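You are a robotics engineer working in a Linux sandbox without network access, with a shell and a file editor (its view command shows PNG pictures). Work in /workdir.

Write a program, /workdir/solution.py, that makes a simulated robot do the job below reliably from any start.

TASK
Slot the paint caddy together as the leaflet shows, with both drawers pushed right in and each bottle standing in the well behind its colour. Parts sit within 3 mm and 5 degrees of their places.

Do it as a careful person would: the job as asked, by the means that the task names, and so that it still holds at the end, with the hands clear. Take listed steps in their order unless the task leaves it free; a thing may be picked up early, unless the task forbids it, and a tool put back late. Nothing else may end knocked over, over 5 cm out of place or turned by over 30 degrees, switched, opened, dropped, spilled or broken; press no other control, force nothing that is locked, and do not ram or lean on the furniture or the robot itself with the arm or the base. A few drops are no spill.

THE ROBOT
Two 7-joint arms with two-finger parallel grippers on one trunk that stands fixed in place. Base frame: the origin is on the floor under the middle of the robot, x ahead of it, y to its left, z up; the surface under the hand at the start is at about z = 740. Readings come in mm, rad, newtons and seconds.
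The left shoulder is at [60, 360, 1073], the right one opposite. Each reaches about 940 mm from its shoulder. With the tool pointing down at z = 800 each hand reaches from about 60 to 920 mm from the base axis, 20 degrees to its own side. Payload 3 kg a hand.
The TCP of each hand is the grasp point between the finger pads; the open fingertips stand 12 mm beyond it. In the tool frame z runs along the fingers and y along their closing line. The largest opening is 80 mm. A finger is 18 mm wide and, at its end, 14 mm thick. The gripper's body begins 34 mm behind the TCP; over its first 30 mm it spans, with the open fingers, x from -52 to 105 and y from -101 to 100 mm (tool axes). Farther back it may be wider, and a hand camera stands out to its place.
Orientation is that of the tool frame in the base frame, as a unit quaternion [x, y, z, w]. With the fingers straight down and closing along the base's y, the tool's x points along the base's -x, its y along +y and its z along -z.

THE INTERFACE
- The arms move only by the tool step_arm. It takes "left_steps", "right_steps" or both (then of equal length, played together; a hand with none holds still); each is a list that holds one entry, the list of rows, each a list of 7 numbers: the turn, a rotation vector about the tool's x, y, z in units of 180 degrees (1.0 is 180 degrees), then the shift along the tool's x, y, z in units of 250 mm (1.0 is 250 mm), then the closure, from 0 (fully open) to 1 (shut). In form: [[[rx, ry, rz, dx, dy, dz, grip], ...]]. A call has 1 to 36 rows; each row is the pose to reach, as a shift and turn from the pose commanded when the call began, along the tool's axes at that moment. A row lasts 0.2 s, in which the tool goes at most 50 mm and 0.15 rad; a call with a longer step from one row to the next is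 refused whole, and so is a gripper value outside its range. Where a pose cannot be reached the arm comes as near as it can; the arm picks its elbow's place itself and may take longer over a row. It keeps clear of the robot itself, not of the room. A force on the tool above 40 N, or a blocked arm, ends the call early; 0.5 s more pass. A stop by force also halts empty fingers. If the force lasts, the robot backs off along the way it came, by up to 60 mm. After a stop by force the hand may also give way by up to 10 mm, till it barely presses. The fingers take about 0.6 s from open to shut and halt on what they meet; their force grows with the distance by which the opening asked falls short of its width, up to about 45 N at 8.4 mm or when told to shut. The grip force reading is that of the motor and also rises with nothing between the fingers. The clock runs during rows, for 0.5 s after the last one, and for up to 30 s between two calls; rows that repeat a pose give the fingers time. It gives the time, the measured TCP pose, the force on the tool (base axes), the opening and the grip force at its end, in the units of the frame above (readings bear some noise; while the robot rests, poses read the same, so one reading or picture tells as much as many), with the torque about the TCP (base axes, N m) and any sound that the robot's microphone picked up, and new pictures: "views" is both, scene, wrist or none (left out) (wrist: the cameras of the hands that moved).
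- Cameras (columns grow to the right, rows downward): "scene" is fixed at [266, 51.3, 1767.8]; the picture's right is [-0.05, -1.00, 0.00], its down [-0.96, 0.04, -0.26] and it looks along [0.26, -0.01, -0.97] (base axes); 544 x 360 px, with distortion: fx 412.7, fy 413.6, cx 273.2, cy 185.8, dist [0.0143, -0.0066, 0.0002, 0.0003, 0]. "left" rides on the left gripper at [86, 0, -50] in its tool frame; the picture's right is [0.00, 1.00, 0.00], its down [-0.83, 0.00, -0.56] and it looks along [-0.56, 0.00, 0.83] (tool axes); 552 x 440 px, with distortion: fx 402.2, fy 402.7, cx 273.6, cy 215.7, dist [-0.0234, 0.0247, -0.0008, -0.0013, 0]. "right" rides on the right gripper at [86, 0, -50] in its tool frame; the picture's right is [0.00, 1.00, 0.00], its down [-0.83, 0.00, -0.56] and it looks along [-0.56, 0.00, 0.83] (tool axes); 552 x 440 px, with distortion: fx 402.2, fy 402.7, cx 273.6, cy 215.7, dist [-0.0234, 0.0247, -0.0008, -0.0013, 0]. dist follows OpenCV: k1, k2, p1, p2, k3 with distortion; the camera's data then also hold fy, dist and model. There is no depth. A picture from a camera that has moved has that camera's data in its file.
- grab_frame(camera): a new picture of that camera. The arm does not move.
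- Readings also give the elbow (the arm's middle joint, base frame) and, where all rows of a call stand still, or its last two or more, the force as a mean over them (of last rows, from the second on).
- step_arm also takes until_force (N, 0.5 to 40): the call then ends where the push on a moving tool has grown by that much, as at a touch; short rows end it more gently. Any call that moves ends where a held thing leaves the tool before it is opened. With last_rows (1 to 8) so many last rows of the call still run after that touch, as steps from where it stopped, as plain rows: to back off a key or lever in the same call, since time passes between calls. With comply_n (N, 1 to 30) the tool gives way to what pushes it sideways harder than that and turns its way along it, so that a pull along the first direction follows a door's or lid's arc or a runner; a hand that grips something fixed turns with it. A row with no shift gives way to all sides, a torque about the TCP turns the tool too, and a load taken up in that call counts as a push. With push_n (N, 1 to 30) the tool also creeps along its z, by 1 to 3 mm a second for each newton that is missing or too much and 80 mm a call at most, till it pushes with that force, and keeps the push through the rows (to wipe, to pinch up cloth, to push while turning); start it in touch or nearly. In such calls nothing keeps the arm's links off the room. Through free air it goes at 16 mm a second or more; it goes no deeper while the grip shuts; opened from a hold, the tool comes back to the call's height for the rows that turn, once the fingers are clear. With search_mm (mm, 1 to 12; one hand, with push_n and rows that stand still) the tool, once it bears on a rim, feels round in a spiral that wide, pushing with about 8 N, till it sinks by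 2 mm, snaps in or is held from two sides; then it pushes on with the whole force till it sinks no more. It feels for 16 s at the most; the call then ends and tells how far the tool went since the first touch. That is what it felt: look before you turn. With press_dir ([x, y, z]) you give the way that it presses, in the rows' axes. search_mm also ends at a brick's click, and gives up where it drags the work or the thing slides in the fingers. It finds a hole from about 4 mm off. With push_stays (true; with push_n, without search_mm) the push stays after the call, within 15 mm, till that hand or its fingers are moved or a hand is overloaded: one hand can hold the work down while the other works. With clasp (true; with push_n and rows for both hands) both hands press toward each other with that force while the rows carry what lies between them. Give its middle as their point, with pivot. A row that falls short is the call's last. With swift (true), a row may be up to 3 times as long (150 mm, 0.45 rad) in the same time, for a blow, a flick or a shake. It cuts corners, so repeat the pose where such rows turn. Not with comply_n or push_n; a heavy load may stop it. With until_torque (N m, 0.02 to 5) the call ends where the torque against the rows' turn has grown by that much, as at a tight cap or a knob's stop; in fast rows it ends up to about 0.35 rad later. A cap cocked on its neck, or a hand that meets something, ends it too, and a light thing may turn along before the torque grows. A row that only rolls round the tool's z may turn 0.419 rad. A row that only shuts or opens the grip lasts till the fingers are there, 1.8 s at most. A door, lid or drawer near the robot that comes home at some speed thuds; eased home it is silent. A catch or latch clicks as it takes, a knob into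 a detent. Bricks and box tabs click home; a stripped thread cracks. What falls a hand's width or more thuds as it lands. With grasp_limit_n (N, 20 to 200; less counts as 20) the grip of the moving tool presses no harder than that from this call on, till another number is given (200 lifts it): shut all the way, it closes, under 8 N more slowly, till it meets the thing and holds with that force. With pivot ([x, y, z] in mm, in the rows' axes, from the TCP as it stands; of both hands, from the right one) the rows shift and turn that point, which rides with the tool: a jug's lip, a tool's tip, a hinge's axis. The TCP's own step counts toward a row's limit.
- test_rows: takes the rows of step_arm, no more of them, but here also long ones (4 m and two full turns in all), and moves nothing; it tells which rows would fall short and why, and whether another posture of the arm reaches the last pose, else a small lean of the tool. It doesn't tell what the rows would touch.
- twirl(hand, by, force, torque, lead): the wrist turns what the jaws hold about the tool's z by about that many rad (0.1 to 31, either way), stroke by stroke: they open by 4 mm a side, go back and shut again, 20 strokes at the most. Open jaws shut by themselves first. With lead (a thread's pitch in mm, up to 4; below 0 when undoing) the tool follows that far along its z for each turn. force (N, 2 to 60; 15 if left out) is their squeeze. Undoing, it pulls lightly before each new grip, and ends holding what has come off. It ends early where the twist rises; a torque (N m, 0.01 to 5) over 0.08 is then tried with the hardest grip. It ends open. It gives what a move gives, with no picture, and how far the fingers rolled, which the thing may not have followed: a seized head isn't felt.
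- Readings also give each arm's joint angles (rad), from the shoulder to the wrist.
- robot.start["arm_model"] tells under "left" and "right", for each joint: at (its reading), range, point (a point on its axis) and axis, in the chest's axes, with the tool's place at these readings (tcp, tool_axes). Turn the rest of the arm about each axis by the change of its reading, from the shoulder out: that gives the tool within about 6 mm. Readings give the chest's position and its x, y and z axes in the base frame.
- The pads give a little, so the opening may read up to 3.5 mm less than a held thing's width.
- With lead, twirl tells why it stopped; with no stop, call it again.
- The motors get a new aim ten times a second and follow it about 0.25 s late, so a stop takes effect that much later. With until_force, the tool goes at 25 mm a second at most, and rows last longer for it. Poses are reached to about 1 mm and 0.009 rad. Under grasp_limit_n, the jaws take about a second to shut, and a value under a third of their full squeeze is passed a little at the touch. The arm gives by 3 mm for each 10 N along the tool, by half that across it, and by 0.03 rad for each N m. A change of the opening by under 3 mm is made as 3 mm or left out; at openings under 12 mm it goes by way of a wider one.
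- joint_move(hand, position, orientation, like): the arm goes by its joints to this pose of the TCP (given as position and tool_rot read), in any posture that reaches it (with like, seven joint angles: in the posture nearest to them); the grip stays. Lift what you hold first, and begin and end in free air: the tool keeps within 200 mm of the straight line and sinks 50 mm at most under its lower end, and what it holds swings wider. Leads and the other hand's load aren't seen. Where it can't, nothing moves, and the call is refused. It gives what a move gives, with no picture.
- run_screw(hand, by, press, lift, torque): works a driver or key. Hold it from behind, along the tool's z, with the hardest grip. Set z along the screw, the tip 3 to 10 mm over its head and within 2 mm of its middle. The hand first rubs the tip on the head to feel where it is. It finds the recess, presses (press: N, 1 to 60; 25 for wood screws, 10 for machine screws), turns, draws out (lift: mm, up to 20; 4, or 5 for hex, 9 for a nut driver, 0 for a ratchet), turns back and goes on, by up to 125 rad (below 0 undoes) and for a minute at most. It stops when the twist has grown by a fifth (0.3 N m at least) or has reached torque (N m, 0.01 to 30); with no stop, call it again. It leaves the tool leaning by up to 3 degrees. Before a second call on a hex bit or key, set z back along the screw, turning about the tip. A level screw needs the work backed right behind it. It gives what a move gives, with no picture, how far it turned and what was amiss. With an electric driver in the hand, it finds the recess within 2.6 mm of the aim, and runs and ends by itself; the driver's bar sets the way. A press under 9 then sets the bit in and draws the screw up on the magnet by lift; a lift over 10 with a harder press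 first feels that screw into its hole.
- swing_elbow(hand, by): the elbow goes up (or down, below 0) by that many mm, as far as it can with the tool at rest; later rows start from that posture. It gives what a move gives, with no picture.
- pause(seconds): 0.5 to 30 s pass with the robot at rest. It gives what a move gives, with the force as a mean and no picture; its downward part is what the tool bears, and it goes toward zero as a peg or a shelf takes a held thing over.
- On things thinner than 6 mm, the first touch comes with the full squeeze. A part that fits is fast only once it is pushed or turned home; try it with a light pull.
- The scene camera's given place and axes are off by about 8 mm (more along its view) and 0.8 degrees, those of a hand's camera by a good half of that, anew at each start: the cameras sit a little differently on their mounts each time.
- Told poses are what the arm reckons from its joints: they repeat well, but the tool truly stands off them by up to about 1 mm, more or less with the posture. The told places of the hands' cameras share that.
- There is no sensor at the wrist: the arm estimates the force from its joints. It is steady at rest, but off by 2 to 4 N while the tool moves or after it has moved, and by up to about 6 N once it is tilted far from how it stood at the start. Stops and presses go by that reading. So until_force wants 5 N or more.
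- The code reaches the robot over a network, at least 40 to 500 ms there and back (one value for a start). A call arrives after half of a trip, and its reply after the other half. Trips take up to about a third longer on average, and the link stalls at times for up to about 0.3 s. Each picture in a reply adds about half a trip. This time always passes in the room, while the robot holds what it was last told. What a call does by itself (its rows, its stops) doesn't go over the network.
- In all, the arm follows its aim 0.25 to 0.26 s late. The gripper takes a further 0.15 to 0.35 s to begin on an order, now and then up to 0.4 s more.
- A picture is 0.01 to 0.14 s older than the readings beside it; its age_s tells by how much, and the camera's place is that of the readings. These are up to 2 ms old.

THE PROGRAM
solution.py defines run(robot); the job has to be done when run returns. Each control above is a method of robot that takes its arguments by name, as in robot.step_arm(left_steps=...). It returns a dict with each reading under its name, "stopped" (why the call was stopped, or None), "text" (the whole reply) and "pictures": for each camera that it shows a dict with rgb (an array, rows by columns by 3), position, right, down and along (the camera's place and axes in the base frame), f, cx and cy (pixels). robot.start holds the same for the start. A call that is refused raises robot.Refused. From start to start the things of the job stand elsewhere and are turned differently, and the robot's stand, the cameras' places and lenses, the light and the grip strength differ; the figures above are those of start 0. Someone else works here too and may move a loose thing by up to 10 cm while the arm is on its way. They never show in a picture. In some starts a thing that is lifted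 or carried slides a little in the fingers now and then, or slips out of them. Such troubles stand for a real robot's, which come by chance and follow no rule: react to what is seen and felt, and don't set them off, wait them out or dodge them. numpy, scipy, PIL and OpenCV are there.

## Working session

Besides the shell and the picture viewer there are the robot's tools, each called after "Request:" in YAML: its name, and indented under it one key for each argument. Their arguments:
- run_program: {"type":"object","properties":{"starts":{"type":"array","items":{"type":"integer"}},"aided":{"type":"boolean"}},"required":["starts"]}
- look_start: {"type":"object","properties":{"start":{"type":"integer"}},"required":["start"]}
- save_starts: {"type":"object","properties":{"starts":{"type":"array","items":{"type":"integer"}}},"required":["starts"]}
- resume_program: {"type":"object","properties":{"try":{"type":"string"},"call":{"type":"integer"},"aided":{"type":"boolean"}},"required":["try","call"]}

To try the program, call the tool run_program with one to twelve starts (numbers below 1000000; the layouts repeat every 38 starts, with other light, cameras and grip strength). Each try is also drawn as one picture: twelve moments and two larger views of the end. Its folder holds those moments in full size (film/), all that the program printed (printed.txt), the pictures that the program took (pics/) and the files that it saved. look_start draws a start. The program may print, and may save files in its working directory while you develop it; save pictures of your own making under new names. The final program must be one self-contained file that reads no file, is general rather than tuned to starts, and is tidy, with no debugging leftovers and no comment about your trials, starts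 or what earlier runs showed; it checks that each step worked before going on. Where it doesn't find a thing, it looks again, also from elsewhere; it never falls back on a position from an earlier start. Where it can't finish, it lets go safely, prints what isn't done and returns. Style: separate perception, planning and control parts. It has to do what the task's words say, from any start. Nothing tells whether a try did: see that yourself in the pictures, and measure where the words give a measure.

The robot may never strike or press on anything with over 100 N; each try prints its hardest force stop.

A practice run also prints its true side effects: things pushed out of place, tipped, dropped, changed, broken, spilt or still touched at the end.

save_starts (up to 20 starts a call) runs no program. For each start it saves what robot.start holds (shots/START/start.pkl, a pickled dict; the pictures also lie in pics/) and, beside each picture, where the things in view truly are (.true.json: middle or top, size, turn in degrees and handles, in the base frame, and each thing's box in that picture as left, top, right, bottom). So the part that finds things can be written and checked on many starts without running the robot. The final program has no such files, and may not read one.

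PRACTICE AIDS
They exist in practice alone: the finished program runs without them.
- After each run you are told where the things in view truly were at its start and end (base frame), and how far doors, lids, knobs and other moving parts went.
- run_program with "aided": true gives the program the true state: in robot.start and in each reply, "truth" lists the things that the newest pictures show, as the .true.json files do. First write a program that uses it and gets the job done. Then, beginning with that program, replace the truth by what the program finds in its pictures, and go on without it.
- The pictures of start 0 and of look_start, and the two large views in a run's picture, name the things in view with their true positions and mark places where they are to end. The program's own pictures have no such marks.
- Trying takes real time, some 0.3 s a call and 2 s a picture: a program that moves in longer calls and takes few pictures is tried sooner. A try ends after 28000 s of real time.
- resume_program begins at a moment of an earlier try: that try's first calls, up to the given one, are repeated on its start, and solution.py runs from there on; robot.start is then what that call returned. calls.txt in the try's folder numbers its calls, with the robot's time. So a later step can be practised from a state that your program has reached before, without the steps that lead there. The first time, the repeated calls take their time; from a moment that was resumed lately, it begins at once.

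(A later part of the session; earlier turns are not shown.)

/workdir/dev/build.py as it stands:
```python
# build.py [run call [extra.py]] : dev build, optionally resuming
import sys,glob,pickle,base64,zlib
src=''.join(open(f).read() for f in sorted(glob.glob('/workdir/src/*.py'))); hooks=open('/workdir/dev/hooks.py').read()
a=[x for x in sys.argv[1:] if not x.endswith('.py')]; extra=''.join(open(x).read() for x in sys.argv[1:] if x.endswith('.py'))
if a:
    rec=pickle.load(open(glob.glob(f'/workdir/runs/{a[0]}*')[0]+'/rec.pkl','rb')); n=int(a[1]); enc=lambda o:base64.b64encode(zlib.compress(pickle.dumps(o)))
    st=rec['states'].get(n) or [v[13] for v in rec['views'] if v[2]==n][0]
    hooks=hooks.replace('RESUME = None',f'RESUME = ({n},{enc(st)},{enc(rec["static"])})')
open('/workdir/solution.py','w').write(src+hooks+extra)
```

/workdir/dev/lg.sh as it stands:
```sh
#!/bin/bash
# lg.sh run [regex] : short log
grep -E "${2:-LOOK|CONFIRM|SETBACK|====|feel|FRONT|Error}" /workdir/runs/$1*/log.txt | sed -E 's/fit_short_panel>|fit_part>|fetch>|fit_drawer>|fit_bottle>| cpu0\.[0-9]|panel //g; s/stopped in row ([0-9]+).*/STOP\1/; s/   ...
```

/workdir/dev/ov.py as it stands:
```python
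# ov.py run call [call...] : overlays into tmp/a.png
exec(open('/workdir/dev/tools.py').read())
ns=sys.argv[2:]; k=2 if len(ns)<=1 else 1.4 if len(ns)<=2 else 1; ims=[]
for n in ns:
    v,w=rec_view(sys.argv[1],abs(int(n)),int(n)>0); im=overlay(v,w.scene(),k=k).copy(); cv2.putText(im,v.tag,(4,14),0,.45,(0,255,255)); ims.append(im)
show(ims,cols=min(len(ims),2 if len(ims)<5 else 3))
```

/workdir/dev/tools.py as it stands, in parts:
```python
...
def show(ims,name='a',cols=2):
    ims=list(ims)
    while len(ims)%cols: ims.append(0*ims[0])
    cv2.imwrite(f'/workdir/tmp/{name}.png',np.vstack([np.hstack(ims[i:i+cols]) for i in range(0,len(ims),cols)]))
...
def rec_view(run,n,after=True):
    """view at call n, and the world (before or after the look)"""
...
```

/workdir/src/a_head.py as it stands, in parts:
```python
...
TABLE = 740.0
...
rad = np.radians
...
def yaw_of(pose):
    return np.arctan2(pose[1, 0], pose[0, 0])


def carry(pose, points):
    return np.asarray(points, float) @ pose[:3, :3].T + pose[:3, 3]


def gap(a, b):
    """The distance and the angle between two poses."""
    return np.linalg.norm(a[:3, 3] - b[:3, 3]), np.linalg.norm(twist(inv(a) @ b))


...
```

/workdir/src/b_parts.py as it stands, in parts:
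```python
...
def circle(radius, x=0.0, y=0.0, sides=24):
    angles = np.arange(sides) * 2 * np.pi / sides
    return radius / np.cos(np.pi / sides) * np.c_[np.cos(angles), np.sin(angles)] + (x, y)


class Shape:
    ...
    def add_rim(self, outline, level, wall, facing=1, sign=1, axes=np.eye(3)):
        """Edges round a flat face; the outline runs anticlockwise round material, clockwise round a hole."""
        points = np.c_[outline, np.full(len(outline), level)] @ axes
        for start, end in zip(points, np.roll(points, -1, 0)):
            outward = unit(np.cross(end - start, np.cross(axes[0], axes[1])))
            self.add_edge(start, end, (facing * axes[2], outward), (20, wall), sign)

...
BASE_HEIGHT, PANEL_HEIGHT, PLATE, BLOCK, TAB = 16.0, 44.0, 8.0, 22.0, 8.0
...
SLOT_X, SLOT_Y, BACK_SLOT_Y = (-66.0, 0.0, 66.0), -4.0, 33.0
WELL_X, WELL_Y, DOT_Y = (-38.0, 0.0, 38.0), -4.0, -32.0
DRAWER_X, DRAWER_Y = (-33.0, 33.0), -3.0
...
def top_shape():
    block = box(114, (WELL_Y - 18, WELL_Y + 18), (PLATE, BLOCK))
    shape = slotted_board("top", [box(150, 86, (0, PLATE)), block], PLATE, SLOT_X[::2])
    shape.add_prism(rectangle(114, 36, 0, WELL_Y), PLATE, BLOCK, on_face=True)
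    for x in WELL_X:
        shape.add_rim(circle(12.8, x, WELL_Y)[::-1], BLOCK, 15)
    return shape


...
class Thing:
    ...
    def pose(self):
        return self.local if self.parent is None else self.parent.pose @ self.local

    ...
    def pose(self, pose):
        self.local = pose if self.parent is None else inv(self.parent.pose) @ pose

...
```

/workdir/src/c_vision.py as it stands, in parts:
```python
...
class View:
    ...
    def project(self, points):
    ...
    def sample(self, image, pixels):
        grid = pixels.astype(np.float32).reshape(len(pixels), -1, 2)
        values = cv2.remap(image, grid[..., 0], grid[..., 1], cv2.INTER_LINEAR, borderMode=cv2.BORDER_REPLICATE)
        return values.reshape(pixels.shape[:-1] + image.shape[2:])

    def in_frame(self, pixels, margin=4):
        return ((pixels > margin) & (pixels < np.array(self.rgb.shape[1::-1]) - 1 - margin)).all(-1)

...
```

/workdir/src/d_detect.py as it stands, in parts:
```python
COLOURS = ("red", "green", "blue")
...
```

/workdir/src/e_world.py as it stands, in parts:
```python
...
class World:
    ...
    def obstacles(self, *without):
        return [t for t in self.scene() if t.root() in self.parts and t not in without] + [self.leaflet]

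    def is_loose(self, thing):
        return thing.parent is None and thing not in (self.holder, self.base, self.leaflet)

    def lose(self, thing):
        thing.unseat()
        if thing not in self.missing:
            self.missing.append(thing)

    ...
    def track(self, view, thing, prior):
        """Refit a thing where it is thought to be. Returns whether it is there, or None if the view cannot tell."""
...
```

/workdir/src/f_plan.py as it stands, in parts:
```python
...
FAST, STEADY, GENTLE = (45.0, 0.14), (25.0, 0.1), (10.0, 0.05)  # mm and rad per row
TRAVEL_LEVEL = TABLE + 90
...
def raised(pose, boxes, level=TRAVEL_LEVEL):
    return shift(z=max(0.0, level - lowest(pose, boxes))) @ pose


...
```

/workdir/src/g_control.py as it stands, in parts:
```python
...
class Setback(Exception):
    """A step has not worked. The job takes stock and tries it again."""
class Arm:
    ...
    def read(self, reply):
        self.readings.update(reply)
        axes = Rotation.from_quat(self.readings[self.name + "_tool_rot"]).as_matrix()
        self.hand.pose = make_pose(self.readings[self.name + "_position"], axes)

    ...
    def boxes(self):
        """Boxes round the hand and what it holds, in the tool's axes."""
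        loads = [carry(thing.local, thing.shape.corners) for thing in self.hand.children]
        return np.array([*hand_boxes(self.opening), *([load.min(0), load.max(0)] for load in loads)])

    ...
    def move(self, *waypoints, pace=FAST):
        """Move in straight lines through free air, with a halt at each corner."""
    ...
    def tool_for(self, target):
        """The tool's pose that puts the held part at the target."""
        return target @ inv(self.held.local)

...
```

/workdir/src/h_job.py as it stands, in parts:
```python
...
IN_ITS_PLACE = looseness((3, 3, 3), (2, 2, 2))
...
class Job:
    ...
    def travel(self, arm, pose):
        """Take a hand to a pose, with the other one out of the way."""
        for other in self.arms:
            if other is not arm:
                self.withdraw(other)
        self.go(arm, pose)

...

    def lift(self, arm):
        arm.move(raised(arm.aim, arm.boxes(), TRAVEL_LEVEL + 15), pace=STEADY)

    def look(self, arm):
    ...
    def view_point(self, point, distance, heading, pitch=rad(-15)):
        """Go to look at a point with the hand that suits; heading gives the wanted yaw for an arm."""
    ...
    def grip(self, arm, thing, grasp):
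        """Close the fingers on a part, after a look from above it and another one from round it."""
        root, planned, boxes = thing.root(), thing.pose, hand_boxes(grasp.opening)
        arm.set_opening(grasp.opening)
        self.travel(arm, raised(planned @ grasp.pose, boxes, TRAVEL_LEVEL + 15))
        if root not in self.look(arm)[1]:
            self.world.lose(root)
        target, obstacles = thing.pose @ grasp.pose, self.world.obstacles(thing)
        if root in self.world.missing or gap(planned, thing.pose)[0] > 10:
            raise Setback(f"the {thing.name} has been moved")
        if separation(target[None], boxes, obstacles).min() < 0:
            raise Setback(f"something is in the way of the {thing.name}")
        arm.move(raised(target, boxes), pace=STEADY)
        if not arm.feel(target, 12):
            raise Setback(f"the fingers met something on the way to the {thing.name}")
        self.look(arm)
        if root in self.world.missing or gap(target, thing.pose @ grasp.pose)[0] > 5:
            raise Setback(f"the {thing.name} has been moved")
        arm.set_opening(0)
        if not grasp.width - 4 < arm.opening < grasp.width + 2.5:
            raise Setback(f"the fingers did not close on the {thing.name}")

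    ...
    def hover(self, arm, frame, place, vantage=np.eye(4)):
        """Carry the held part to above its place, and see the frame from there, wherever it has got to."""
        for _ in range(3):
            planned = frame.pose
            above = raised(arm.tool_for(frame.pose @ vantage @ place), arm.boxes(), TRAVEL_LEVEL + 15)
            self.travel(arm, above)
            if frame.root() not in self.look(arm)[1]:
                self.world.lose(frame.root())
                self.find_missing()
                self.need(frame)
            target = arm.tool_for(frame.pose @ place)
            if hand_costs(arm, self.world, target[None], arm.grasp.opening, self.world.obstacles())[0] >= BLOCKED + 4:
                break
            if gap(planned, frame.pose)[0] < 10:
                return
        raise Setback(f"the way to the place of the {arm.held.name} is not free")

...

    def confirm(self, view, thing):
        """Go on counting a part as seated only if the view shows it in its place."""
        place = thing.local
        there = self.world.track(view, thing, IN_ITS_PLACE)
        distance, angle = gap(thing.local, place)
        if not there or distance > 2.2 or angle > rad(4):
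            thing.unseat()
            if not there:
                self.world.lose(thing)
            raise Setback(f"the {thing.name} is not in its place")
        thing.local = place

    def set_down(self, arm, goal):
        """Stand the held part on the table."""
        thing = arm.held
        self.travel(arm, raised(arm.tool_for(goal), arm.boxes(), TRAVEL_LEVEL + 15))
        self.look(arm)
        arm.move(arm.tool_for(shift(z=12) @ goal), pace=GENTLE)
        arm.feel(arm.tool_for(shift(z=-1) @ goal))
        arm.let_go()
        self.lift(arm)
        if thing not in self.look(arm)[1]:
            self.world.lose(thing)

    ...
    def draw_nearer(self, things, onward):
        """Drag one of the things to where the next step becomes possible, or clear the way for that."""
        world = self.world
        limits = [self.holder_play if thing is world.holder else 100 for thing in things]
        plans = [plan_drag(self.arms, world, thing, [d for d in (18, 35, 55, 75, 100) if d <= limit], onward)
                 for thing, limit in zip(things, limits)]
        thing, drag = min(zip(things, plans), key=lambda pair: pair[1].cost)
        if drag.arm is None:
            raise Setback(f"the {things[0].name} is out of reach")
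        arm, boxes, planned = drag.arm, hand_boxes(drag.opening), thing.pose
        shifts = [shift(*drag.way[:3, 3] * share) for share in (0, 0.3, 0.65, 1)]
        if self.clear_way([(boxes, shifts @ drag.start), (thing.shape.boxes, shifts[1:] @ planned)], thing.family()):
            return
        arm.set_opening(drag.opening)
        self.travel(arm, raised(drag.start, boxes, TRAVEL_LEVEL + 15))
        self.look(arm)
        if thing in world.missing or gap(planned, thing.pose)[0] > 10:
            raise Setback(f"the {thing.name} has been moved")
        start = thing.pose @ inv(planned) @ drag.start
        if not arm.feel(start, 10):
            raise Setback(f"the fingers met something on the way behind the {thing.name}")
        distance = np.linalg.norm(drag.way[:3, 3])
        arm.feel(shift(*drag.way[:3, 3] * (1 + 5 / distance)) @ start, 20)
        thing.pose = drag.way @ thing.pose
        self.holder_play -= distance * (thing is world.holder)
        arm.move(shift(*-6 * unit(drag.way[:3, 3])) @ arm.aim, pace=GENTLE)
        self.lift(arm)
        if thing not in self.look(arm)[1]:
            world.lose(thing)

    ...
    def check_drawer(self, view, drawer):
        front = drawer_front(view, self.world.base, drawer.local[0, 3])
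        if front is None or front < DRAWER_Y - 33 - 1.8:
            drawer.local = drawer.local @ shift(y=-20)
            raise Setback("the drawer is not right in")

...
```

```bash
cd /workdir; dev/lg.sh 016 '' 170 | sed -E 's/(drawer|[a-z]+ bottle|holder|top):[0-9.]+\/[0-9.]+ //g' | sed -n 8,100p
```

```text
 110 165.9 l LOOK slot_in base:0.4/0.1 
 110 165.9 CONFIRM short True [ 0.15 -0.04 -0.14] [-0.11 0.04 -0.1 ] [ 1. 32.]
 110 165.9 ===== fit_part
 112 168.9 l LOOK pick>grip 
 114 173.2 l pick>grip>feel 13 [622.3, 316.6, 790.2] F [-1, 2, -2] w 24.4 
 115 173.2 l LOOK pick>grip 
 120 180.1 l LOOK slot_in>hover base:0.6/0.1 HELD back d=[0.02 0.15 0.04] r=[ 0.11 -0.1 0.08] sup=[ 
 123 183.9 l LOOK slot_in>line_up base:0.7/0.5 HELD back d=[-0.19 -0.03 0.05] r=[-0.12 -0.04 0.02] sup=[ 0.96 70. ] 
 124 185.5 l slot_in>feel 4 [523.7, 92.4, 790.4] F [0, 2, 0] w 5.5 
 127 188.0 l LOOK slot_in base:0.3/0.6 
 127 188.0 CONFIRM back True [ 0.19 -0.02 -0.15] [-0.03 -0.07 0.07] [ 1. 46.]
 127 188.0 ===== fit_part
 131 196.5 r LOOK pick>grip 
 133 202.4 r pick>grip>feel 21 [709.0, -217.1, 762.0] F [2, 0, 0] w 55.9 
 134 202.4 r LOOK pick>grip 
 139 210.7 r LOOK slot_in>hover base:0.6/0.1 HELD top d=[-0.03 0.12 -0.03] r=[-0.03 0. 0.04] sup=[ 0.99 220. ] 
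 143 214.4 r LOOK slot_in>line_up base:0.5/0.1 HELD top d=[-0.11 -0.03 -0.07] r=[-0. -0.07 0.02] sup=[ 0.99 220. ] 
 144 216.0 r slot_in>feel 4 [500.9, 41.3, 822.4] F [1, 0, 2] w 35.9 
 147 218.5 r LOOK slot_in base:0.6/0.1 
 147 218.5 CONFIRM top True [-0.05 0. -0.03] [ 0.04 0.06 -0.01] [ 0.98 470. ]
 147 218.5 ===== fit_drawer
 150 225.7 r LOOK enter_drawer>pick>grip 
 152 231.0 r pick>grip>feel 18 [460.6, -129.0, 775.9] F [1, -1, -1] w 75.8 
 153 231.0 r LOOK enter_drawer>pick>grip 
 159 247.6 r LOOK enter_drawer>hover base:0.6/0.1 HELD drawer d=[0.07 0.06 0.18] r=[-0.02 0.04 0.28] sup=[ 1. 100.] 
 162 251.1 r LOOK enter_drawer>line_up base:0.3/0.0 HELD drawer d=[-0.11 0.16 -0.09] r=[ 0.08 -0.14 -0.04] sup=[ 1. 100.] 
 163 252.8 r enter_drawer>feel 5 [409.0, 67.1, 792.8] F [-1, 0, 1] w 57.7 
 164 252.8 r LOOK enter_drawer base:1.2/0.2 HELD drawer d=[-0.01 -0.02 0.01] r=[-0.01 0.15 -0.01] sup=[ 1. 46.] 
 165 255.1 r enter_drawer>feel 8 [439.7, 75.5, 793.0] F [-1, 0, 1] w 57.7 
 168 258.6 ===== fit_drawer
 171 261.3 r LOOK push_drawer base:0.9/0.3 
 173 267.0 r push_drawer>feel 18 [403.4, 66.2, 776.5] F [0, 1, 2] w 0.0 
 174 269.9 r push_drawer>feel 12 [446.9, 78.0, 776.6] F [-1, -3, 1] w 0.0 
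 179 280.8 r LOOK push_drawer>view_front>view_point base:3.3/1.5 
 179 280.8 FRONT -37.125
 179 280.8 ===== fit_drawer
 182 287.7 r LOOK enter_drawer>pick>grip 
 184 293.0 r pick>grip>feel 18 [557.2, -226.6, 775.8] F [-1, -2, -1] w 75.8 
 185 293.0 r LOOK enter_drawer>pick>grip 
 190 300.9 r LOOK enter_drawer>hover base:0.8/0.0 HELD drawer d=[ 0.2 0.07 -0.03] r=[ 0.05 0.08 -0.09] sup=[ 1. 101.] 
 193 304.3 r LOOK enter_drawer>line_up base:0.1/0.0 HELD drawer d=[-0.2 0.05 -0.16] r=[ 0.05 -0.21 -0.04] sup=[ 1. 101.] 
 194 306.0 r enter_drawer>feel 5 [427.5, 7.3, 792.5] F [1, -2, 1] w 57.7 
 195 306.0 r LOOK enter_drawer base:0.8/0.3 HELD drawer d=[-0. -0.01 -0.04] r=[-0.01 0.06 0.01] sup=[ 1. 47.] 
 196 308.6 r enter_drawer>feel 9 [458.5, 15.9, 793.0] F [1, -1, 1] w 57.7 
 199 312.2 ===== fit_drawer
 202 315.2 r LOOK push_drawer base:0.7/0.2 
 204 320.9 r push_drawer>feel 18 [423.1, 6.1, 776.2] F [0, 0, -2] w 0.0 
 205 323.8 r push_drawer>feel 12 [466.0, 17.3, 775.8] F [1, -2, 0] w 0.0 
 210 334.7 r LOOK push_drawer>view_front>view_point base:2.7/1.5 
 210 334.7 FRONT -37.25
 210 334.7 ===== fit_part
 213 338.4 r LOOK pick>grip base:0.2/0.2 
 215 343.0 r pick>grip>feel 14 [622.7, -53.5, 788.8] F [1, 0, -2] w 47.7 
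 216 343.0 r LOOK pick>grip 
 221 349.8 r LOOK slot_in>hover base:0.2/0.1 HELD blue bottle d=[0. 0. 0.] r=[ 0. -0. -0.] sup=[ 0.81 52. ] 
 223 351.4 r LOOK slot_in>line_up base:0.2/0.0 HELD blue bottle d=[0. 0. 0.] r=[ 0. -0. 0.] sup=[ 0.77 52. ] 
 224 353.3 r slot_in>feel 5 [513.5, 23.3, 857.8] F [0, -2, 0] w 22.9 
 226 354.6 r LOOK slot_in base:0.3/0.1 
 226 354.6 CONFIRM blue bottle True [0.15 0.46 0.88] [-0.11 -0.59 -0. ] [ 0.97 60. ]
 226 354.6 ===== fit_part
 228 358.1 r LOOK pick>grip 
 230 362.7 r pick>grip>feel 14 [718.6, -75.9, 788.4] F [1, 1, 0] w 47.7 
 231 362.7 r LOOK pick>grip 
 236 373.3 r LOOK slot_in>hover base:1.4/0.2 HELD green bottle d=[-0.69 0.1 -0.54] r=[ 0. -1.3 0. ] sup=[ 0.96 49. ] 
 239 375.8 r LOOK slot_in>line_up base:0.2/0.0 HELD green bottle d=[ 0.35 -0.05 -0.21] r=[-0.03 -0.01 -0. ] sup=[ 0.83 36. ] 
 240 377.9 r slot_in>feel 5 [501.7, 62.2, 858.0] F [-1, -1, 0] w 22.9 STOP5
 242 379.1 r LOOK slot_in base:0.2/0.1 
 242 379.1 CONFIRM green bottle None [0. 0. 0.] [-0. 0. -0.] [ 0.55 11. ]
 242 379.1 SETBACK slot_in>confirm the green bottle is not in its place
 242 379.1 ===== recover
 242 379.1 ===== fit_part
 245 384.1 r LOOK find_missing>view_point base:0.9/0.2 missing ['green bottle']
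 247 387.6 r LOOK find_missing>view_point base:1.3/0.5 missing ['green bottle']
 249 393.1 r LOOK find_missing>view_point base:0.7/0.1 missing ['green bottle']
 277 436.2 SETBACK need the green bottle is not to be seen
 277 436.2 ===== recover
 277 436.2 ===== fit_part
 279 439.4 l LOOK find_missing>view_point base:1.6/0.4 missing ['green bottle']
 281 442.8 l LOOK find_missing>view_point base:1.1/0.4 missing ['green bottle']
 283 448.3 l LOOK find_missing>view_point base:1.1/0.3 missing ['green bottle']
 311 491.8 SETBACK need the green bottle is not to be seen
 311 491.8 ===== recover
 311 491.8 ===== fit_part
 313 495.0 l LOOK find_missing>view_point base:1.7/0.4 missing ['green bottle']
 315 498.4 l LOOK find_missing>view_point base:0.3/0.1 missing ['green bottle']
 317 503.9 l LOOK find_missing>view_point base:0.5/0.1 missing ['green bottle']
 345 548.5 SETBACK need the green bottle is not to be seen
 345 548.5 ===== recover
 345 548.5 ===== fit_part
 347 551.6 l LOOK find_missing>view_point base:0.9/0.1 missing ['green bottle']
 349 555.0 l LOOK find_missing>view_point base:0.6/0.3 missing ['green bottle']
 351 560.5 l LOOK find_missing>view_point base:0.6/0.1 missing ['green bottle']
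 379 604.0 SETBACK need the green bottle is not to be seen
```

```bash
cd /workdir; python dev/ov.py 016 143 162 164 210 239 242
```

```text
(no output)
```

View /workdir/tmp/a.png

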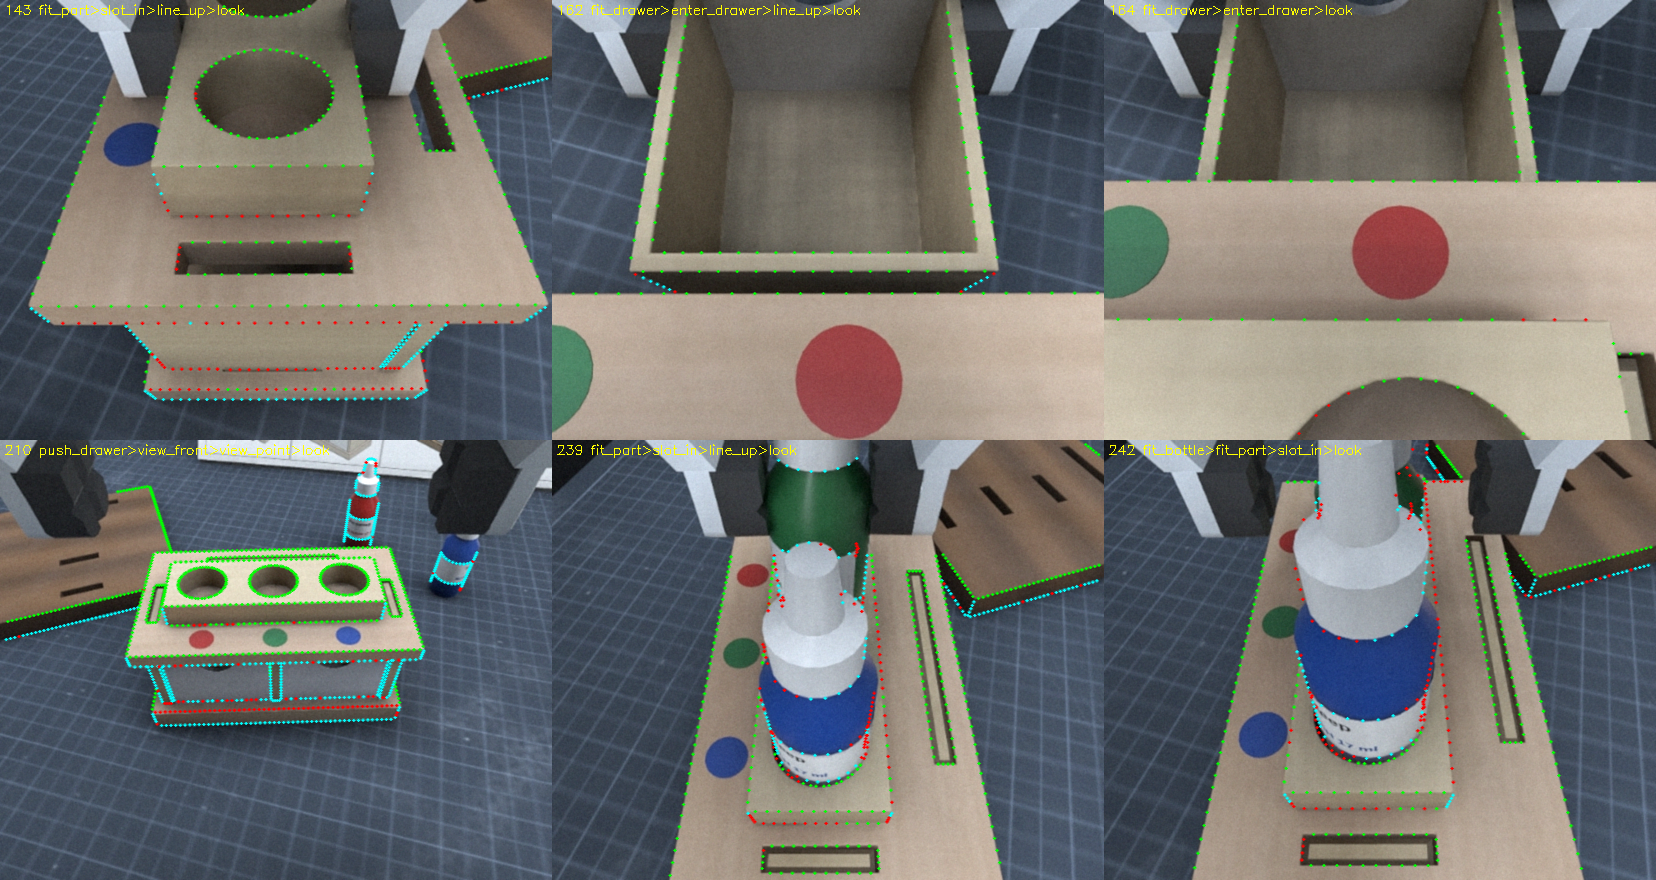

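```bash
cd /workdir; cat > tmp/t23.py <<'EOF'
exec(open('/workdir/dev/tools.py').read())
v,w=rec_view('016',164); T=w.top
for n in (162,164,239,143):
  v,w=rec_view('016',n); T=w.top
  for x,c in zip(WELL_X,COLOURS):
    g=np.array([(x+a,DOT_Y+b,PLATE) for a in np.arange(-9,9,.1) for b in np.arange(-9,9,.1)]); px=v.project(carry(T.pose,g))
    if v.in_frame(px).all():
        t=v.sample(v.tint,px.reshape(180,180,2)).reshape(-1,3); d=np.linalg.norm((t-np.median(t[np.hypot(*(g-(x,DOT_Y,0))[:,:2].T)<3],0))[:,:2],axis=1); m=d<np.median(d[np.hypot(*(g-(x,DOT_Y,0))[:,:2].T)>8])/2
        print(n,c,g[m].mean(0),np.sqrt(m.sum()*.01/np.pi))
v,w=rec_view('016',210); K=4
im=cv2.resize(np.clip(v.rgb*1.4,0,255).astype(np.uint8)[...,::-1],None,fx=K,fy=K,interpolation=cv2.INTER_CUBIC)
for y,col in ((-36,(0,0,255)),(-43,(0,255,0))):
  for u in v.project(carry(w.base.pose,[(x,y,16) for x in range(-60,61,8)])): cv2.circle(im,tuple(np.round((u+.5)*K).astype(int)),2,col,-1)
show([im[::-1,::-1][800:1200,480:1720]],cols=1)
for x in (-33,33):
    ys=np.arange(-45,-28,1.); print(np.array([np.median(v.sample(v.tint,v.project(carry(w.base.pose,[[(x+a,y,16) for a in range(-22,23,4)]])))[0],0) for y in ys]).T)
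EOF
python tmp/t23.py
```

```text
164 red [-38.03 -32.6    8.  ] 6.503615738656621
239 red [-38.17 -32.66   8.  ] 6.186564532496125
239 green [ -0.1  -32.65   8.  ] 6.149148833763296
239 blue [ 37.95 -32.64   8.  ] 6.286601265276767
143 green [  1.23 -34.48   8.  ] 6.156908667962164
143 blue [ 37.71 -33.22   8.  ] 6.069694080175041
[[ 0.23  0.22  0.23  0.23  0.23  0.22  0.2   0.17  0.14  0.12  0.11  0.1   0.1   0.1   0.1   0.1   0.1 ]
 [-0.28 -0.27 -0.27 -0.26 -0.26 -0.26 -0.24 -0.21 -0.16 -0.12 -0.11 -0.11 -0.11 -0.11 -0.11 -0.1  -0.1 ]
 [-0.1   0.01  0.04  0.01 -0.02 -0.05 -0.07 -0.07 -0.05 -0.01  0.02  0.06  0.1   0.13  0.14  0.16  0.17]]
[[ 0.23  0.23  0.23  0.22  0.23  0.22  0.21  0.19  0.15  0.12  0.11  0.1   0.1   0.1   0.1   0.1   0.1 ]
 [-0.26 -0.26 -0.26 -0.26 -0.26 -0.25 -0.23 -0.2  -0.15 -0.11 -0.1  -0.09 -0.09 -0.1  -0.1  -0.1  -0.09]
 [-0.03  0.08  0.1   0.09  0.08  0.05  0.02  0.02  0.04  0.07  0.1   0.13  0.16  0.19  0.21  0.23  0.24]]
```

View /workdir/tmp/a.png

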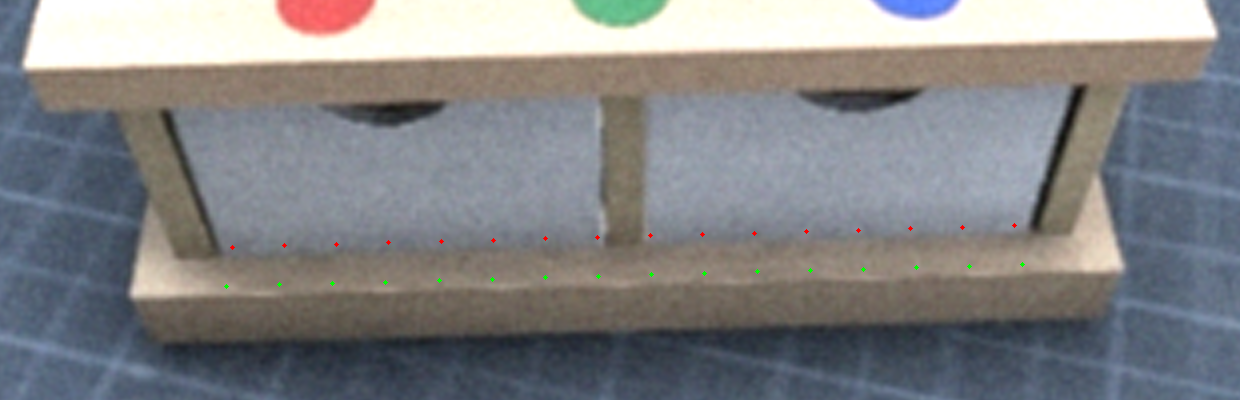

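```bash
cd /workdir; python - <<'EOF'
p='src/b_parts.py'; s=open(p).read()
s=s.replace("(-38.0, 0.0, 38.0), -4.0, -32.0","(-38.0, 0.0, 38.0), -4.0, -32.5")
s=s.replace("""        shape.add_rim(circle(12.8, x, WELL_Y)[::-1], BLOCK, 15)
""","""        shape.add_rim(circle(12.8, x, WELL_Y)[::-1], BLOCK, 15)
        shape.add_rim(circle(6.4, x, DOT_Y, 12)[::-1], PLATE, 1)
""")
open(p,'w').write(s)
p='src/e_world.py'; s=open(p).read()
s=s.replace('''    def is_loose(self, thing):''','''    def skyline(self, point):
        """The height of the tallest part near a point."""
        near = [t for t in self.obstacles()[:-1] if np.linalg.norm((t.pose[:3, 3] - point)[:2]) < 130]
        return max((carry(t.pose, t.shape.corners)[:, 2].max() for t in near), default=TABLE)

    def is_loose(self, thing):''')
open(p,'w').write(s)
p='src/h_job.py'; s=open(p).read()
s=s.replace('''    def lift(self, arm):
        arm.move(raised(arm.aim, arm.boxes(), TRAVEL_LEVEL + 15), pace=STEADY)
''','''    def above(self, arm, pose):
        """The pose, raised till the hand and its load are well clear of what stands there."""
        return raised(pose, arm.boxes(), max(TRAVEL_LEVEL, self.world.skyline(pose[:3, 3])) + 15)

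    def lift(self, arm):
        arm.move(self.above(arm, arm.aim), pace=STEADY)
''')
s=s.replace("self.travel(arm, raised(planned @ grasp.pose, boxes, TRAVEL_LEVEL + 15))","self.travel(arm, self.above(arm, planned @ grasp.pose))")
s=s.replace("""            above = raised(arm.tool_for(frame.pose @ vantage @ place), arm.boxes(), TRAVEL_LEVEL + 15)
            self.travel(arm, above)
""","""            self.travel(arm, self.above(arm, arm.tool_for(frame.pose @ vantage @ place)))
""")
s=s.replace("self.travel(arm, raised(arm.tool_for(goal), arm.boxes(), TRAVEL_LEVEL + 15))","self.travel(arm, self.above(arm, arm.tool_for(goal)))")
s=s.replace("self.travel(arm, raised(drag.start, boxes, TRAVEL_LEVEL + 15))","self.travel(arm, self.above(arm, drag.start))")
a=s.index('    def confirm('); b=s.index('    def set_down(')
s=s[:a]+'''    def confirm(self, view, thing):
        """Go on counting a part as seated only if this view, or else one from another side, shows it in its place."""
        place, frame = thing.local, thing.parent
        for side in (90, 50, 130, None):
            there = self.world.track(view, thing, IN_ITS_PLACE)
            (distance, angle), found = gap(thing.local, place), thing.local
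            thing.local = place
            if there and distance < 2.2 and angle < rad(4):
                return
            if side is not None:
                view, _ = self.view_point(thing.pose[:3, 3], 230, lambda _: yaw_of(frame.pose) + rad(side))
        thing.local = found
        self.world.lose(thing)
        raise Setback(f"the {thing.name} is not in its place")

'''+s[b:]
s=s.replace("front < DRAWER_Y - 33 - 1.8","front < DRAWER_Y - 33 - 2.7")
open(p,'w').write(s)
EOF
python dev/build.py
```

```text
(no output)
```

Request:
run_program:
  starts: [1,2,3,4]
  aided: true

```text
start 1: the program ran to its end; ended at 171 s after 112 calls; force stops 0; side effects: none; picture: runs/017_start1/film.png
truly, at the start (base frame, mm): slotted caddy base middle [729.0, 25.0, 748.0], turned 8.0 degrees; short upright panel middle [636.0, 176.0, 778.0], turned -72.0 degrees; short upright panel middle [676.0, 188.0, 778.0], turned -72.0 degrees; short upright panel middle [716.0, 201.0, 778.0], turned -72.0 degrees; long back panel middle [756.0, 214.0, 778.0], turned -72.0 degrees; caddy top middle [828.0, -244.0, 751.0], turned 99.0 degrees; small caddy drawer middle [597.0, -176.0, 761.0], turned 149.0 degrees; small caddy drawer middle [701.0, -322.0, 761.0], turned -96.0 degrees; sealed red wash middle [728.0, -110.0, 779.0], turned 106.0 degrees; sealed green wash middle [894.0, -88.0, 779.0], turned 70.0 degrees; sealed blue wash middle [875.0, 101.0, 779.0], turned -25.0 degrees; panel holder middle [696.0, 195.0, 748.0], turned -72.0 degrees; pink mould half middle [680.0, 460.0, 749.0], turned -97.0 degrees; clamp bar middle [780.0, 425.0, 745.0], turned -87.0 degrees
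truly, at the end (base frame, mm): slotted caddy base middle [639.0, -21.0, 748.0], turned -103.0 degrees; short upright panel middle [635.0, -20.0, 778.0], turned 166.0 degrees; short upright panel middle [650.0, 45.0, 778.0], turned -13.0 degrees; short upright panel middle [620.0, -84.0, 778.0], turned -13.0 degrees; long back panel middle [738.0, 330.0, 752.0], turned -47.0 degrees; caddy top middle [828.0, -244.0, 751.0], turned 99.0 degrees; small caddy drawer middle [597.0, -176.0, 761.0], turned 149.0 degrees; small caddy drawer middle [701.0, -322.0, 761.0], turned -96.0 degrees; sealed red wash middle [728.0, -110.0, 779.0], turned 106.0 degrees; sealed green wash middle [894.0, -88.0, 779.0], turned 70.0 degrees; sealed blue wash middle [875.0, 101.0, 779.0], turned -25.0 degrees; model barrel middle [575.0, -665.0, 752.0], turned -90.0 degrees; pink mould half middle [680.0, 460.0, 749.0], turned -97.0 degrees
back panel: the back panel has slipped out of the fingers
back panel: the back panel is out of reach
back panel: the back panel is out of reach
back panel: the back panel is out of reach
back panel: the back panel is out of reach
Not done: back panel, top, first drawer, second drawer, blue bottle, green bottle, red bottle

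start 2: the program ran to its end; ended at 697 s after 417 calls; force stops 0; side effects: none; picture: runs/017_start2/film.png
truly, at the start (base frame, mm): slotted caddy base middle [622.0, -8.0, 748.0], turned -94.0 degrees; short upright panel middle [558.0, 254.0, 778.0], turned -101.0 degrees; short upright panel middle [599.0, 246.0, 778.0], turned -101.0 degrees; short upright panel middle [640.0, 238.0, 778.0], turned -101.0 degrees; long back panel middle [681.0, 229.0, 778.0], turned -101.0 degrees; caddy top middle [831.0, -189.0, 751.0], turned -43.0 degrees; small caddy drawer middle [664.0, -152.0, 761.0], turned -80.0 degrees; small caddy drawer middle [612.0, -252.0, 761.0], turned -94.0 degrees; sealed red wash middle [874.0, 111.0, 779.0], turned 15.0 degrees; sealed green wash middle [761.0, 73.0, 779.0], turned 126.0 degrees; sealed blue wash middle [772.0, -11.0, 779.0], turned -40.0 degrees; panel holder middle [620.0, 242.0, 748.0], turned -101.0 degrees; pink mould half middle [680.0, 510.0, 749.0], turned -97.0 degrees; clamp bar middle [780.0, 475.0, 745.0], turned -87.0 degrees
truly, at the end (base frame, mm): slotted caddy base middle [626.0, -8.0, 748.0], turned -94.0 degrees; short upright panel middle [627.0, 58.0, 778.0], turned -4.0 degrees; short upright panel middle [618.0, -74.0, 778.0], turned -4.0 degrees; long back panel middle [660.0, -11.0, 778.0], turned -94.0 degrees; caddy top middle [627.0, -9.0, 811.0], turned -94.0 degrees; small caddy drawer middle [621.0, -41.0, 777.0], turned -94.0 degrees; small caddy drawer middle [626.0, 25.0, 777.0], turned -94.0 degrees; sealed red wash middle [625.0, 29.0, 848.0], turned -64.0 degrees; sealed green wash middle [624.0, -9.0, 848.0], turned 35.0 degrees; sealed blue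 wash middle [621.0, -47.0, 848.0], turned 75.0 degrees; model barrel middle [575.0, -615.0, 752.0], turned -90.0 degrees; pink mould half middle [680.0, 510.0, 749.0], turned -97.0 degrees; figurine middle [665.0, -605.0, 753.0], turned -75.0 degrees; brown box left front ear middle [564.0, -715.0, 741.0], turned to -0.0 degrees (shut 90.0, open 0.0)
truly, parts that move: brown box left front ear turns from 90 (shut) to 0 (open) degrees: -0 at the start, -0 to -0 on the way, -0 at the end; brown box left side turns from 90 (shut) to 0 (open) degrees: -0 at the start, -0 to -0 on the way, -0 at the end; brown box left back ear turns from 90 (shut) to 0 (open) degrees: 0 at the start, 0 to 0 on the way, 0 at the end
top: the base is not to be seen
top: the base is not to be seen
top: the top has been moved
blue bottle: the blue bottle does not go in
red bottle: the red bottle does not go in

start 3: the program ran to its end; ended at 714 s after 396 calls; force stops 0; side effects: none; picture: runs/017_start3/film.png
truly, at the start (base frame, mm): slotted caddy base middle [478.0, -174.0, 748.0], turned -94.0 degrees; short upright panel middle [611.0, 247.0, 778.0], turned -95.0 degrees; short upright panel middle [653.0, 243.0, 778.0], turned -95.0 degrees; short upright panel middle [694.0, 239.0, 778.0], turned -95.0 degrees; long back panel middle [736.0, 235.0, 778.0], turned -95.0 degrees; caddy top middle [767.0, -128.0, 751.0], turned -95.0 degrees; small caddy drawer middle [606.0, -136.0, 761.0], turned -75.0 degrees; small caddy drawer middle [646.0, -236.0, 761.0], turned -110.0 degrees; sealed red wash middle [774.0, 2.0, 779.0], turned -134.0 degrees; sealed green wash middle [716.0, 10.0, 779.0], turned 163.0 degrees; sealed blue wash middle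 [673.0, 66.0, 779.0], turned 16.0 degrees; panel holder middle [673.0, 241.0, 748.0], turned -95.0 degrees
truly, at the end (base frame, mm): slotted caddy base middle [504.0, -82.0, 748.0], turned -104.0 degrees; short upright panel middle [516.0, -17.0, 778.0], turned -13.0 degrees; long back panel middle [536.0, -90.0, 778.0], turned -103.0 degrees; caddy top middle [504.0, -82.0, 811.0], turned -103.0 degrees; small caddy drawer middle [493.0, -113.0, 777.0], turned -103.0 degrees; small caddy drawer middle [508.0, -50.0, 777.0], turned -103.0 degrees; sealed red wash middle [509.0, -44.0, 848.0], turned 156.0 degrees; sealed green wash middle [501.0, -81.0, 848.0], turned -105.0 degrees; sealed blue wash middle [491.0, -119.0, 848.0], turned 107.0 degrees; model barrel middle [525.0, -615.0, 752.0], turned -90.0 degrees; figurine middle [615.0, -605.0, 753.0], turned -75.0 degrees; brown box left front ear middle [514.0, -715.0, 741.0], turned to -0.0 degrees (shut 90.0, open 0.0)
truly, parts that move: brown box left front ear turns from 90 (shut) to 0 (open) degrees: -0 at the start, -0 to -0 on the way, -0 at the end
top: the top has slipped out of the fingers
top: the top has slipped out of the fingers
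green bottle: the green bottle does not go in
green bottle: the green bottle does not go in

start 4: the program ran to its end; ended at 212 s after 114 calls; force stops 0; side effects: none; picture: runs/017_start4/film.png
truly, at the start (base frame, mm): slotted caddy base middle [539.0, 87.0, 748.0], turned 10.0 degrees; short upright panel middle [516.0, 244.0, 778.0], turned -86.0 degrees; short upright panel middle [558.0, 247.0, 778.0], turned -86.0 degrees; short upright panel middle [600.0, 250.0, 778.0], turned -86.0 degrees; long back panel middle [642.0, 253.0, 778.0], turned -86.0 degrees; caddy top middle [723.0, -49.0, 751.0], turned 146.0 degrees; small caddy drawer middle [565.0, -71.0, 761.0], turned -94.0 degrees; small caddy drawer middle [535.0, -175.0, 761.0], turned 82.0 degrees; sealed red wash middle [405.0, -14.0, 779.0], turned -165.0 degrees; sealed green wash middle [733.0, 125.0, 779.0], turned -13.0 degrees; sealed blue wash middle [739.0, 226.0, 779.0], turned -129.0 degrees; panel holder middle [579.0, 249.0, 748.0], turned -86.0 degrees; pink mould half middle [580.0, 560.0, 749.0], turned -97.0 degrees; clamp bar middle [680.0, 525.0, 745.0], turned -87.0 degrees
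truly, at the end (base frame, mm): slotted caddy base middle [479.0, 60.0, 748.0], turned -58.0 degrees; short upright panel middle [475.0, 58.0, 778.0], turned -149.0 degrees; short upright panel middle [558.0, 246.0, 778.0], turned -86.0 degrees; short upright panel middle [510.0, 2.0, 778.0], turned 32.0 degrees; long back panel middle [642.0, 253.0, 778.0], turned -86.0 degrees; caddy top middle [723.0, -49.0, 751.0], turned 146.0 degrees; small caddy drawer middle [565.0, -71.0, 761.0], turned -94.0 degrees; small caddy drawer middle [535.0, -175.0, 761.0], turned 82.0 degrees; sealed red wash middle [501.0, -275.0, 779.0], turned -167.0 degrees; sealed green wash middle [733.0, 125.0, 779.0], turned -13.0 degrees; sealed blue wash middle [739.0, 226.0, 779.0], turned -129.0 degrees; model barrel middle [475.0, -565.0, 752.0], turned -90.0 degrees; figurine middle [565.0, -555.0, 753.0], turned -75.0 degrees; pink mould half middle [580.0, 560.0, 749.0], turned -97.0 degrees; brown box left front ear middle [464.0, -665.0, 741.0], turned to -0.0 degrees (shut 90.0, open 0.0); brown box left side middle [551.0, -664.0, 741.0], turned to -0.0 degrees (shut 90.0, open 0.0)
truly, parts that move: brown box left side turns from 90 (shut) to 0 (open) degrees: -0 at the start, -0 to -0 on the way, -0 at the end; brown box left back ear turns from 90 (shut) to 0 (open) degrees: 0 at the start, 0 to 0 on the way, 0 at the end; brown box left front ear turns from 90 (shut) to 0 (open) degrees: -0 at the start, -0 to -0 on the way, -0 at the end
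second short panel: the short panel has slipped out of the fingers
third short panel: the short panel is out of reach
third short panel: the short panel is out of reach
third short panel: the short panel is out of reach
third short panel: the short panel is out of reach
third short panel: the short panel is out of reach
Not done: third short panel, back panel, top, first drawer, second drawer, blue bottle, green bottle, red bottle
```

```bash
cd /workdir; for s in 1 3 4; do echo "--- $s"; dev/lg.sh 017_start$s . 190 | sed -E 's/(drawer|[a-z]+ bottle|holder|top):[0-9.]+\/[0-9.]+ //g' | grep -B5 -A7 "slipped"; done
```

```text
--- 1
 101 153.7 l pick>grip>feel 13 [747.9, 240.3, 790.7] F [2, 1, 0] w 23.8 
 102 153.7 l LOOK pick>grip 
 103 155.1 l pick>grip>set_opening 2 [747.9, 240.3, 790.8] F [1, 0, 0] w 5.6 
 104 156.2 l pick>move 3 [747.7, 240.1, 803.0] F [1, -1, 0] w 5.8 
 105 157.7 l pick>lift>move 5 [747.7, 240.5, 888.6] F [3, 1, -1] w 0.0 STOP5
 105 157.7 SETBACK pick>lift>move the back has slipped out of the fingers
 105 157.7 ===== recover
 106 159.0 l recover>set_opening 2 [747.7, 240.3, 888.9] F [3, 1, 0] w 16.0 
 106 159.0 ===== fit_part
 107 160.6 l find_missing>view_point>set_opening 2 [747.7, 240.3, 888.9] F [3, 1, -1] w 80.0 
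 108 163.4 l view_point>travel>go>move 11 [719.5, 222.5, 981.8] F [2, 0, -1] w 80.0 
 109 163.4 l LOOK find_missing>view_point base:0.4/0.0 missing ['back panel']
 110 166.8 l view_point>travel>go>move 12 [724.9, 164.1, 1047.8] F [2, 0, -2] w 80.0 
--- 3
 129 244.9 r pick>grip>feel 20 [760.5, -145.4, 761.3] F [-1, -1, 3] w 55.6 
 130 244.9 r LOOK pick>grip 
 131 247.1 r pick>grip>set_opening 2 [760.6, -145.5, 761.5] F [0, -1, 4] w 35.8 
 132 248.5 r pick>move 3 [760.6, -145.2, 773.1] F [0, 1, 2] w 35.8 
 133 249.8 r pick>lift>move 5 [760.6, -144.9, 846.7] F [0, -1, 3] w 0.0 STOP4
 133 249.8 SETBACK pick>lift>move the top has slipped out of the fingers
 133 249.8 ===== recover
 134 251.7 r recover>set_opening 2 [760.8, -144.9, 846.4] F [0, 2, 3] w 16.0 
 135 252.9 r recover>lift>move 2 [760.7, -145.1, 857.2] F [0, -1, 4] w 16.0 
 135 252.9 ===== fit_part
 136 254.8 r find_missing>view_point>set_opening 2 [760.7, -144.9, 857.2] F [0, -1, 4] w 79.6 
 137 258.0 r view_point>travel>go>move 12 [730.7, -138.5, 981.3] F [0, 0, 2] w 79.6 
 138 258.0 r LOOK find_missing>view_point top:FOUND[ 769. -132.] 
--
 143 270.5 r pick>grip>feel 20 [764.1, -150.4, 762.0] F [0, -2, 2] w 55.6 
 144 270.5 r LOOK pick>grip 
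 145 273.2 r pick>grip>set_opening 2 [764.2, -150.4, 762.1] F [0, -2, 2] w 35.8 
 146 274.6 r pick>move 3 [763.8, -150.3, 773.9] F [-2, 0, 3] w 35.8 
 147 276.1 r pick>lift>move 5 [764.4, -150.8, 867.1] F [0, -1, 2] w 25.8 STOP5
 147 276.1 SETBACK pick>lift>move the top has slipped out of the fingers
 147 276.1 ===== recover
 148 278.0 r recover>set_opening 2 [764.1, -150.8, 866.9] F [-1, 1, 1] w 41.8 
 148 278.0 ===== fit_part
 149 279.6 r find_missing>view_point>set_opening 2 [764.1, -150.8, 866.9] F [-1, 0, 1] w 79.8 
 150 282.9 r view_point>travel>go>move 12 [733.4, -144.2, 980.9] F [1, 0, 1] w 79.8 
 151 282.9 r LOOK find_missing>view_point top:FOUND[ 769. -133.] 
 152 285.4 r pick>grip>set_opening 2 [733.5, -144.1, 981.7] F [1, 0, 0] w 55.8 
--- 4
 85 162.5 l pick>grip>feel 13 [559.0, 246.3, 792.0] F [0, 0, 0] w 23.6 
 86 162.5 l LOOK pick>grip 
 87 164.5 l pick>grip>set_opening 2 [558.8, 246.0, 792.2] F [-1, 1, 0] w 5.6 
 88 165.8 l pick>move 3 [558.3, 245.9, 803.9] F [-1, 0, -1] w 5.6 
 89 167.6 l pick>lift>move 5 [558.8, 245.4, 890.0] F [-1, 0, -2] w 0.0 STOP5
 89 167.6 SETBACK pick>lift>move the short has slipped out of the fingers
 89 167.6 ===== recover
 90 169.1 l recover>set_opening 2 [558.9, 245.4, 890.0] F [-1, 0, -2] w 16.0 
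 90 169.1 ===== fit_part
 91 170.7 l find_missing>view_point>set_opening 2 [558.9, 245.4, 890.0] F [-1, 0, -2] w 79.9 
 92 174.0 l view_point>travel>go>move 13 [521.7, 254.2, 981.3] F [-1, 0, -2] w 79.9 
 93 174.0 l LOOK find_missing>view_point base:0.4/0.0 short panel:FOUND[677. 234.] 
 94 176.5 l pick>grip>set_opening 2 [521.8, 254.2, 981.2] F [-1, 0, -2] w 23.8 
```

```bash
cd /workdir; python - <<'EOF'
import pickle,glob
for s,key,calls in ((1,'long back',(102,109,111,113)),(4,'short',(86,93,96)),(3,'caddy top',(130,138,144,151))):
    rec=pickle.load(open(f'runs/017_start{s}/rec.pkl','rb'))
    for n,tr in rec['truth']:
        if n in calls: print(s,n,[{k:v for k,v in t.items() if k not in('box','name')} for t in tr if key in t['name']])
EOF
python - <<'EOF'
exec(open('/workdir/dev/tools.py').read())
ims=[]
for r,n in (('017_start1',109),('017_start1',111),('017_start4',93),('017_start4',96)):
    try: v,w=rec_view(r,n)
    except IndexError: continue
    ims.append(v.rgb.astype(np.uint8)[::-1,::-1,::-1])
show(ims)
EOF
```

```text
1 102 [{'centre': [756.0, 214.0, 778.0], 'size': [138.0, 6.0, 60.0], 'yaw': -72.0, 'tilt': 0, 'foot_top_z': [748.0, 808.0]}]
1 109 [{'centre': [738.0, 330.0, 752.0], 'size': [138.0, 6.0, 60.0], 'yaw': -47.0, 'tilt': 105, 'foot_top_z': [738.0, 766.0]}]
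1 111 [{'centre': [738.0, 330.0, 752.0], 'size': [138.0, 6.0, 60.0], 'yaw': -47.0, 'tilt': 105, 'foot_top_z': [738.0, 766.0]}]
4 86 [{'centre': [475.0, 58.0, 778.0], 'size': [66.0, 6.0, 60.0], 'yaw': -149.0, 'tilt': 0, 'foot_top_z': [748.0, 808.0]}, {'centre': [558.0, 247.0, 778.0], 'size': [66.0, 6.0, 60.0], 'yaw': -86.0, 'tilt': 0, 'foot_top_z': [748.0, 808.0]}, {'centre': [600.0, 250.0, 778.0], 'size': [66.0, 6.0, 60.0], 'yaw': -86.0, 'tilt': 0, 'foot_top_z': [748.0, 808.0]}]
4 93 [{'centre': [475.0, 58.0, 778.0], 'size': [66.0, 6.0, 60.0], 'yaw': -149.0, 'tilt': 0, 'foot_top_z': [748.0, 808.0]}, {'centre': [558.0, 246.0, 778.0], 'size': [66.0, 6.0, 60.0], 'yaw': -86.0, 'tilt': 0, 'foot_top_z': [748.0, 808.0]}, {'centre': [600.0, 250.0, 778.0], 'size': [66.0, 6.0, 60.0], 'yaw': -86.0, 'tilt': 0, 'foot_top_z': [748.0, 808.0]}]
4 96 [{'centre': [475.0, 58.0, 778.0], 'size': [66.0, 6.0, 60.0], 'yaw': -149.0, 'tilt': 0, 'foot_top_z': [748.0, 808.0]}, {'centre': [558.0, 246.0, 778.0], 'size': [66.0, 6.0, 60.0], 'yaw': -86.0, 'tilt': 0, 'foot_top_z': [748.0, 808.0]}, {'centre': [600.0, 250.0, 778.0], 'size': [66.0, 6.0, 60.0], 'yaw': -86.0, 'tilt': 0, 'foot_top_z': [748.0, 808.0]}]
3 130 [{'centre': [767.0, -128.0, 751.0], 'size': [150.0, 86.0, 23.0], 'yaw': -95.0, 'tilt': 0, 'foot_top_z': [740.0, 763.0]}]
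3 138 [{'centre': [769.0, -133.0, 751.0], 'size': [150.0, 86.0, 23.0], 'yaw': -93.0, 'tilt': 0, 'foot_top_z': [740.0, 763.0]}]
3 144 [{'centre': [769.0, -133.0, 751.0], 'size': [150.0, 86.0, 23.0], 'yaw': -93.0, 'tilt': 0, 'foot_top_z': [740.0, 763.0]}]
3 151 [{'centre': [769.0, -133.0, 751.0], 'size': [150.0, 86.0, 23.0], 'yaw': -94.0, 'tilt': 0, 'foot_top_z': [740.0, 763.0]}]
```

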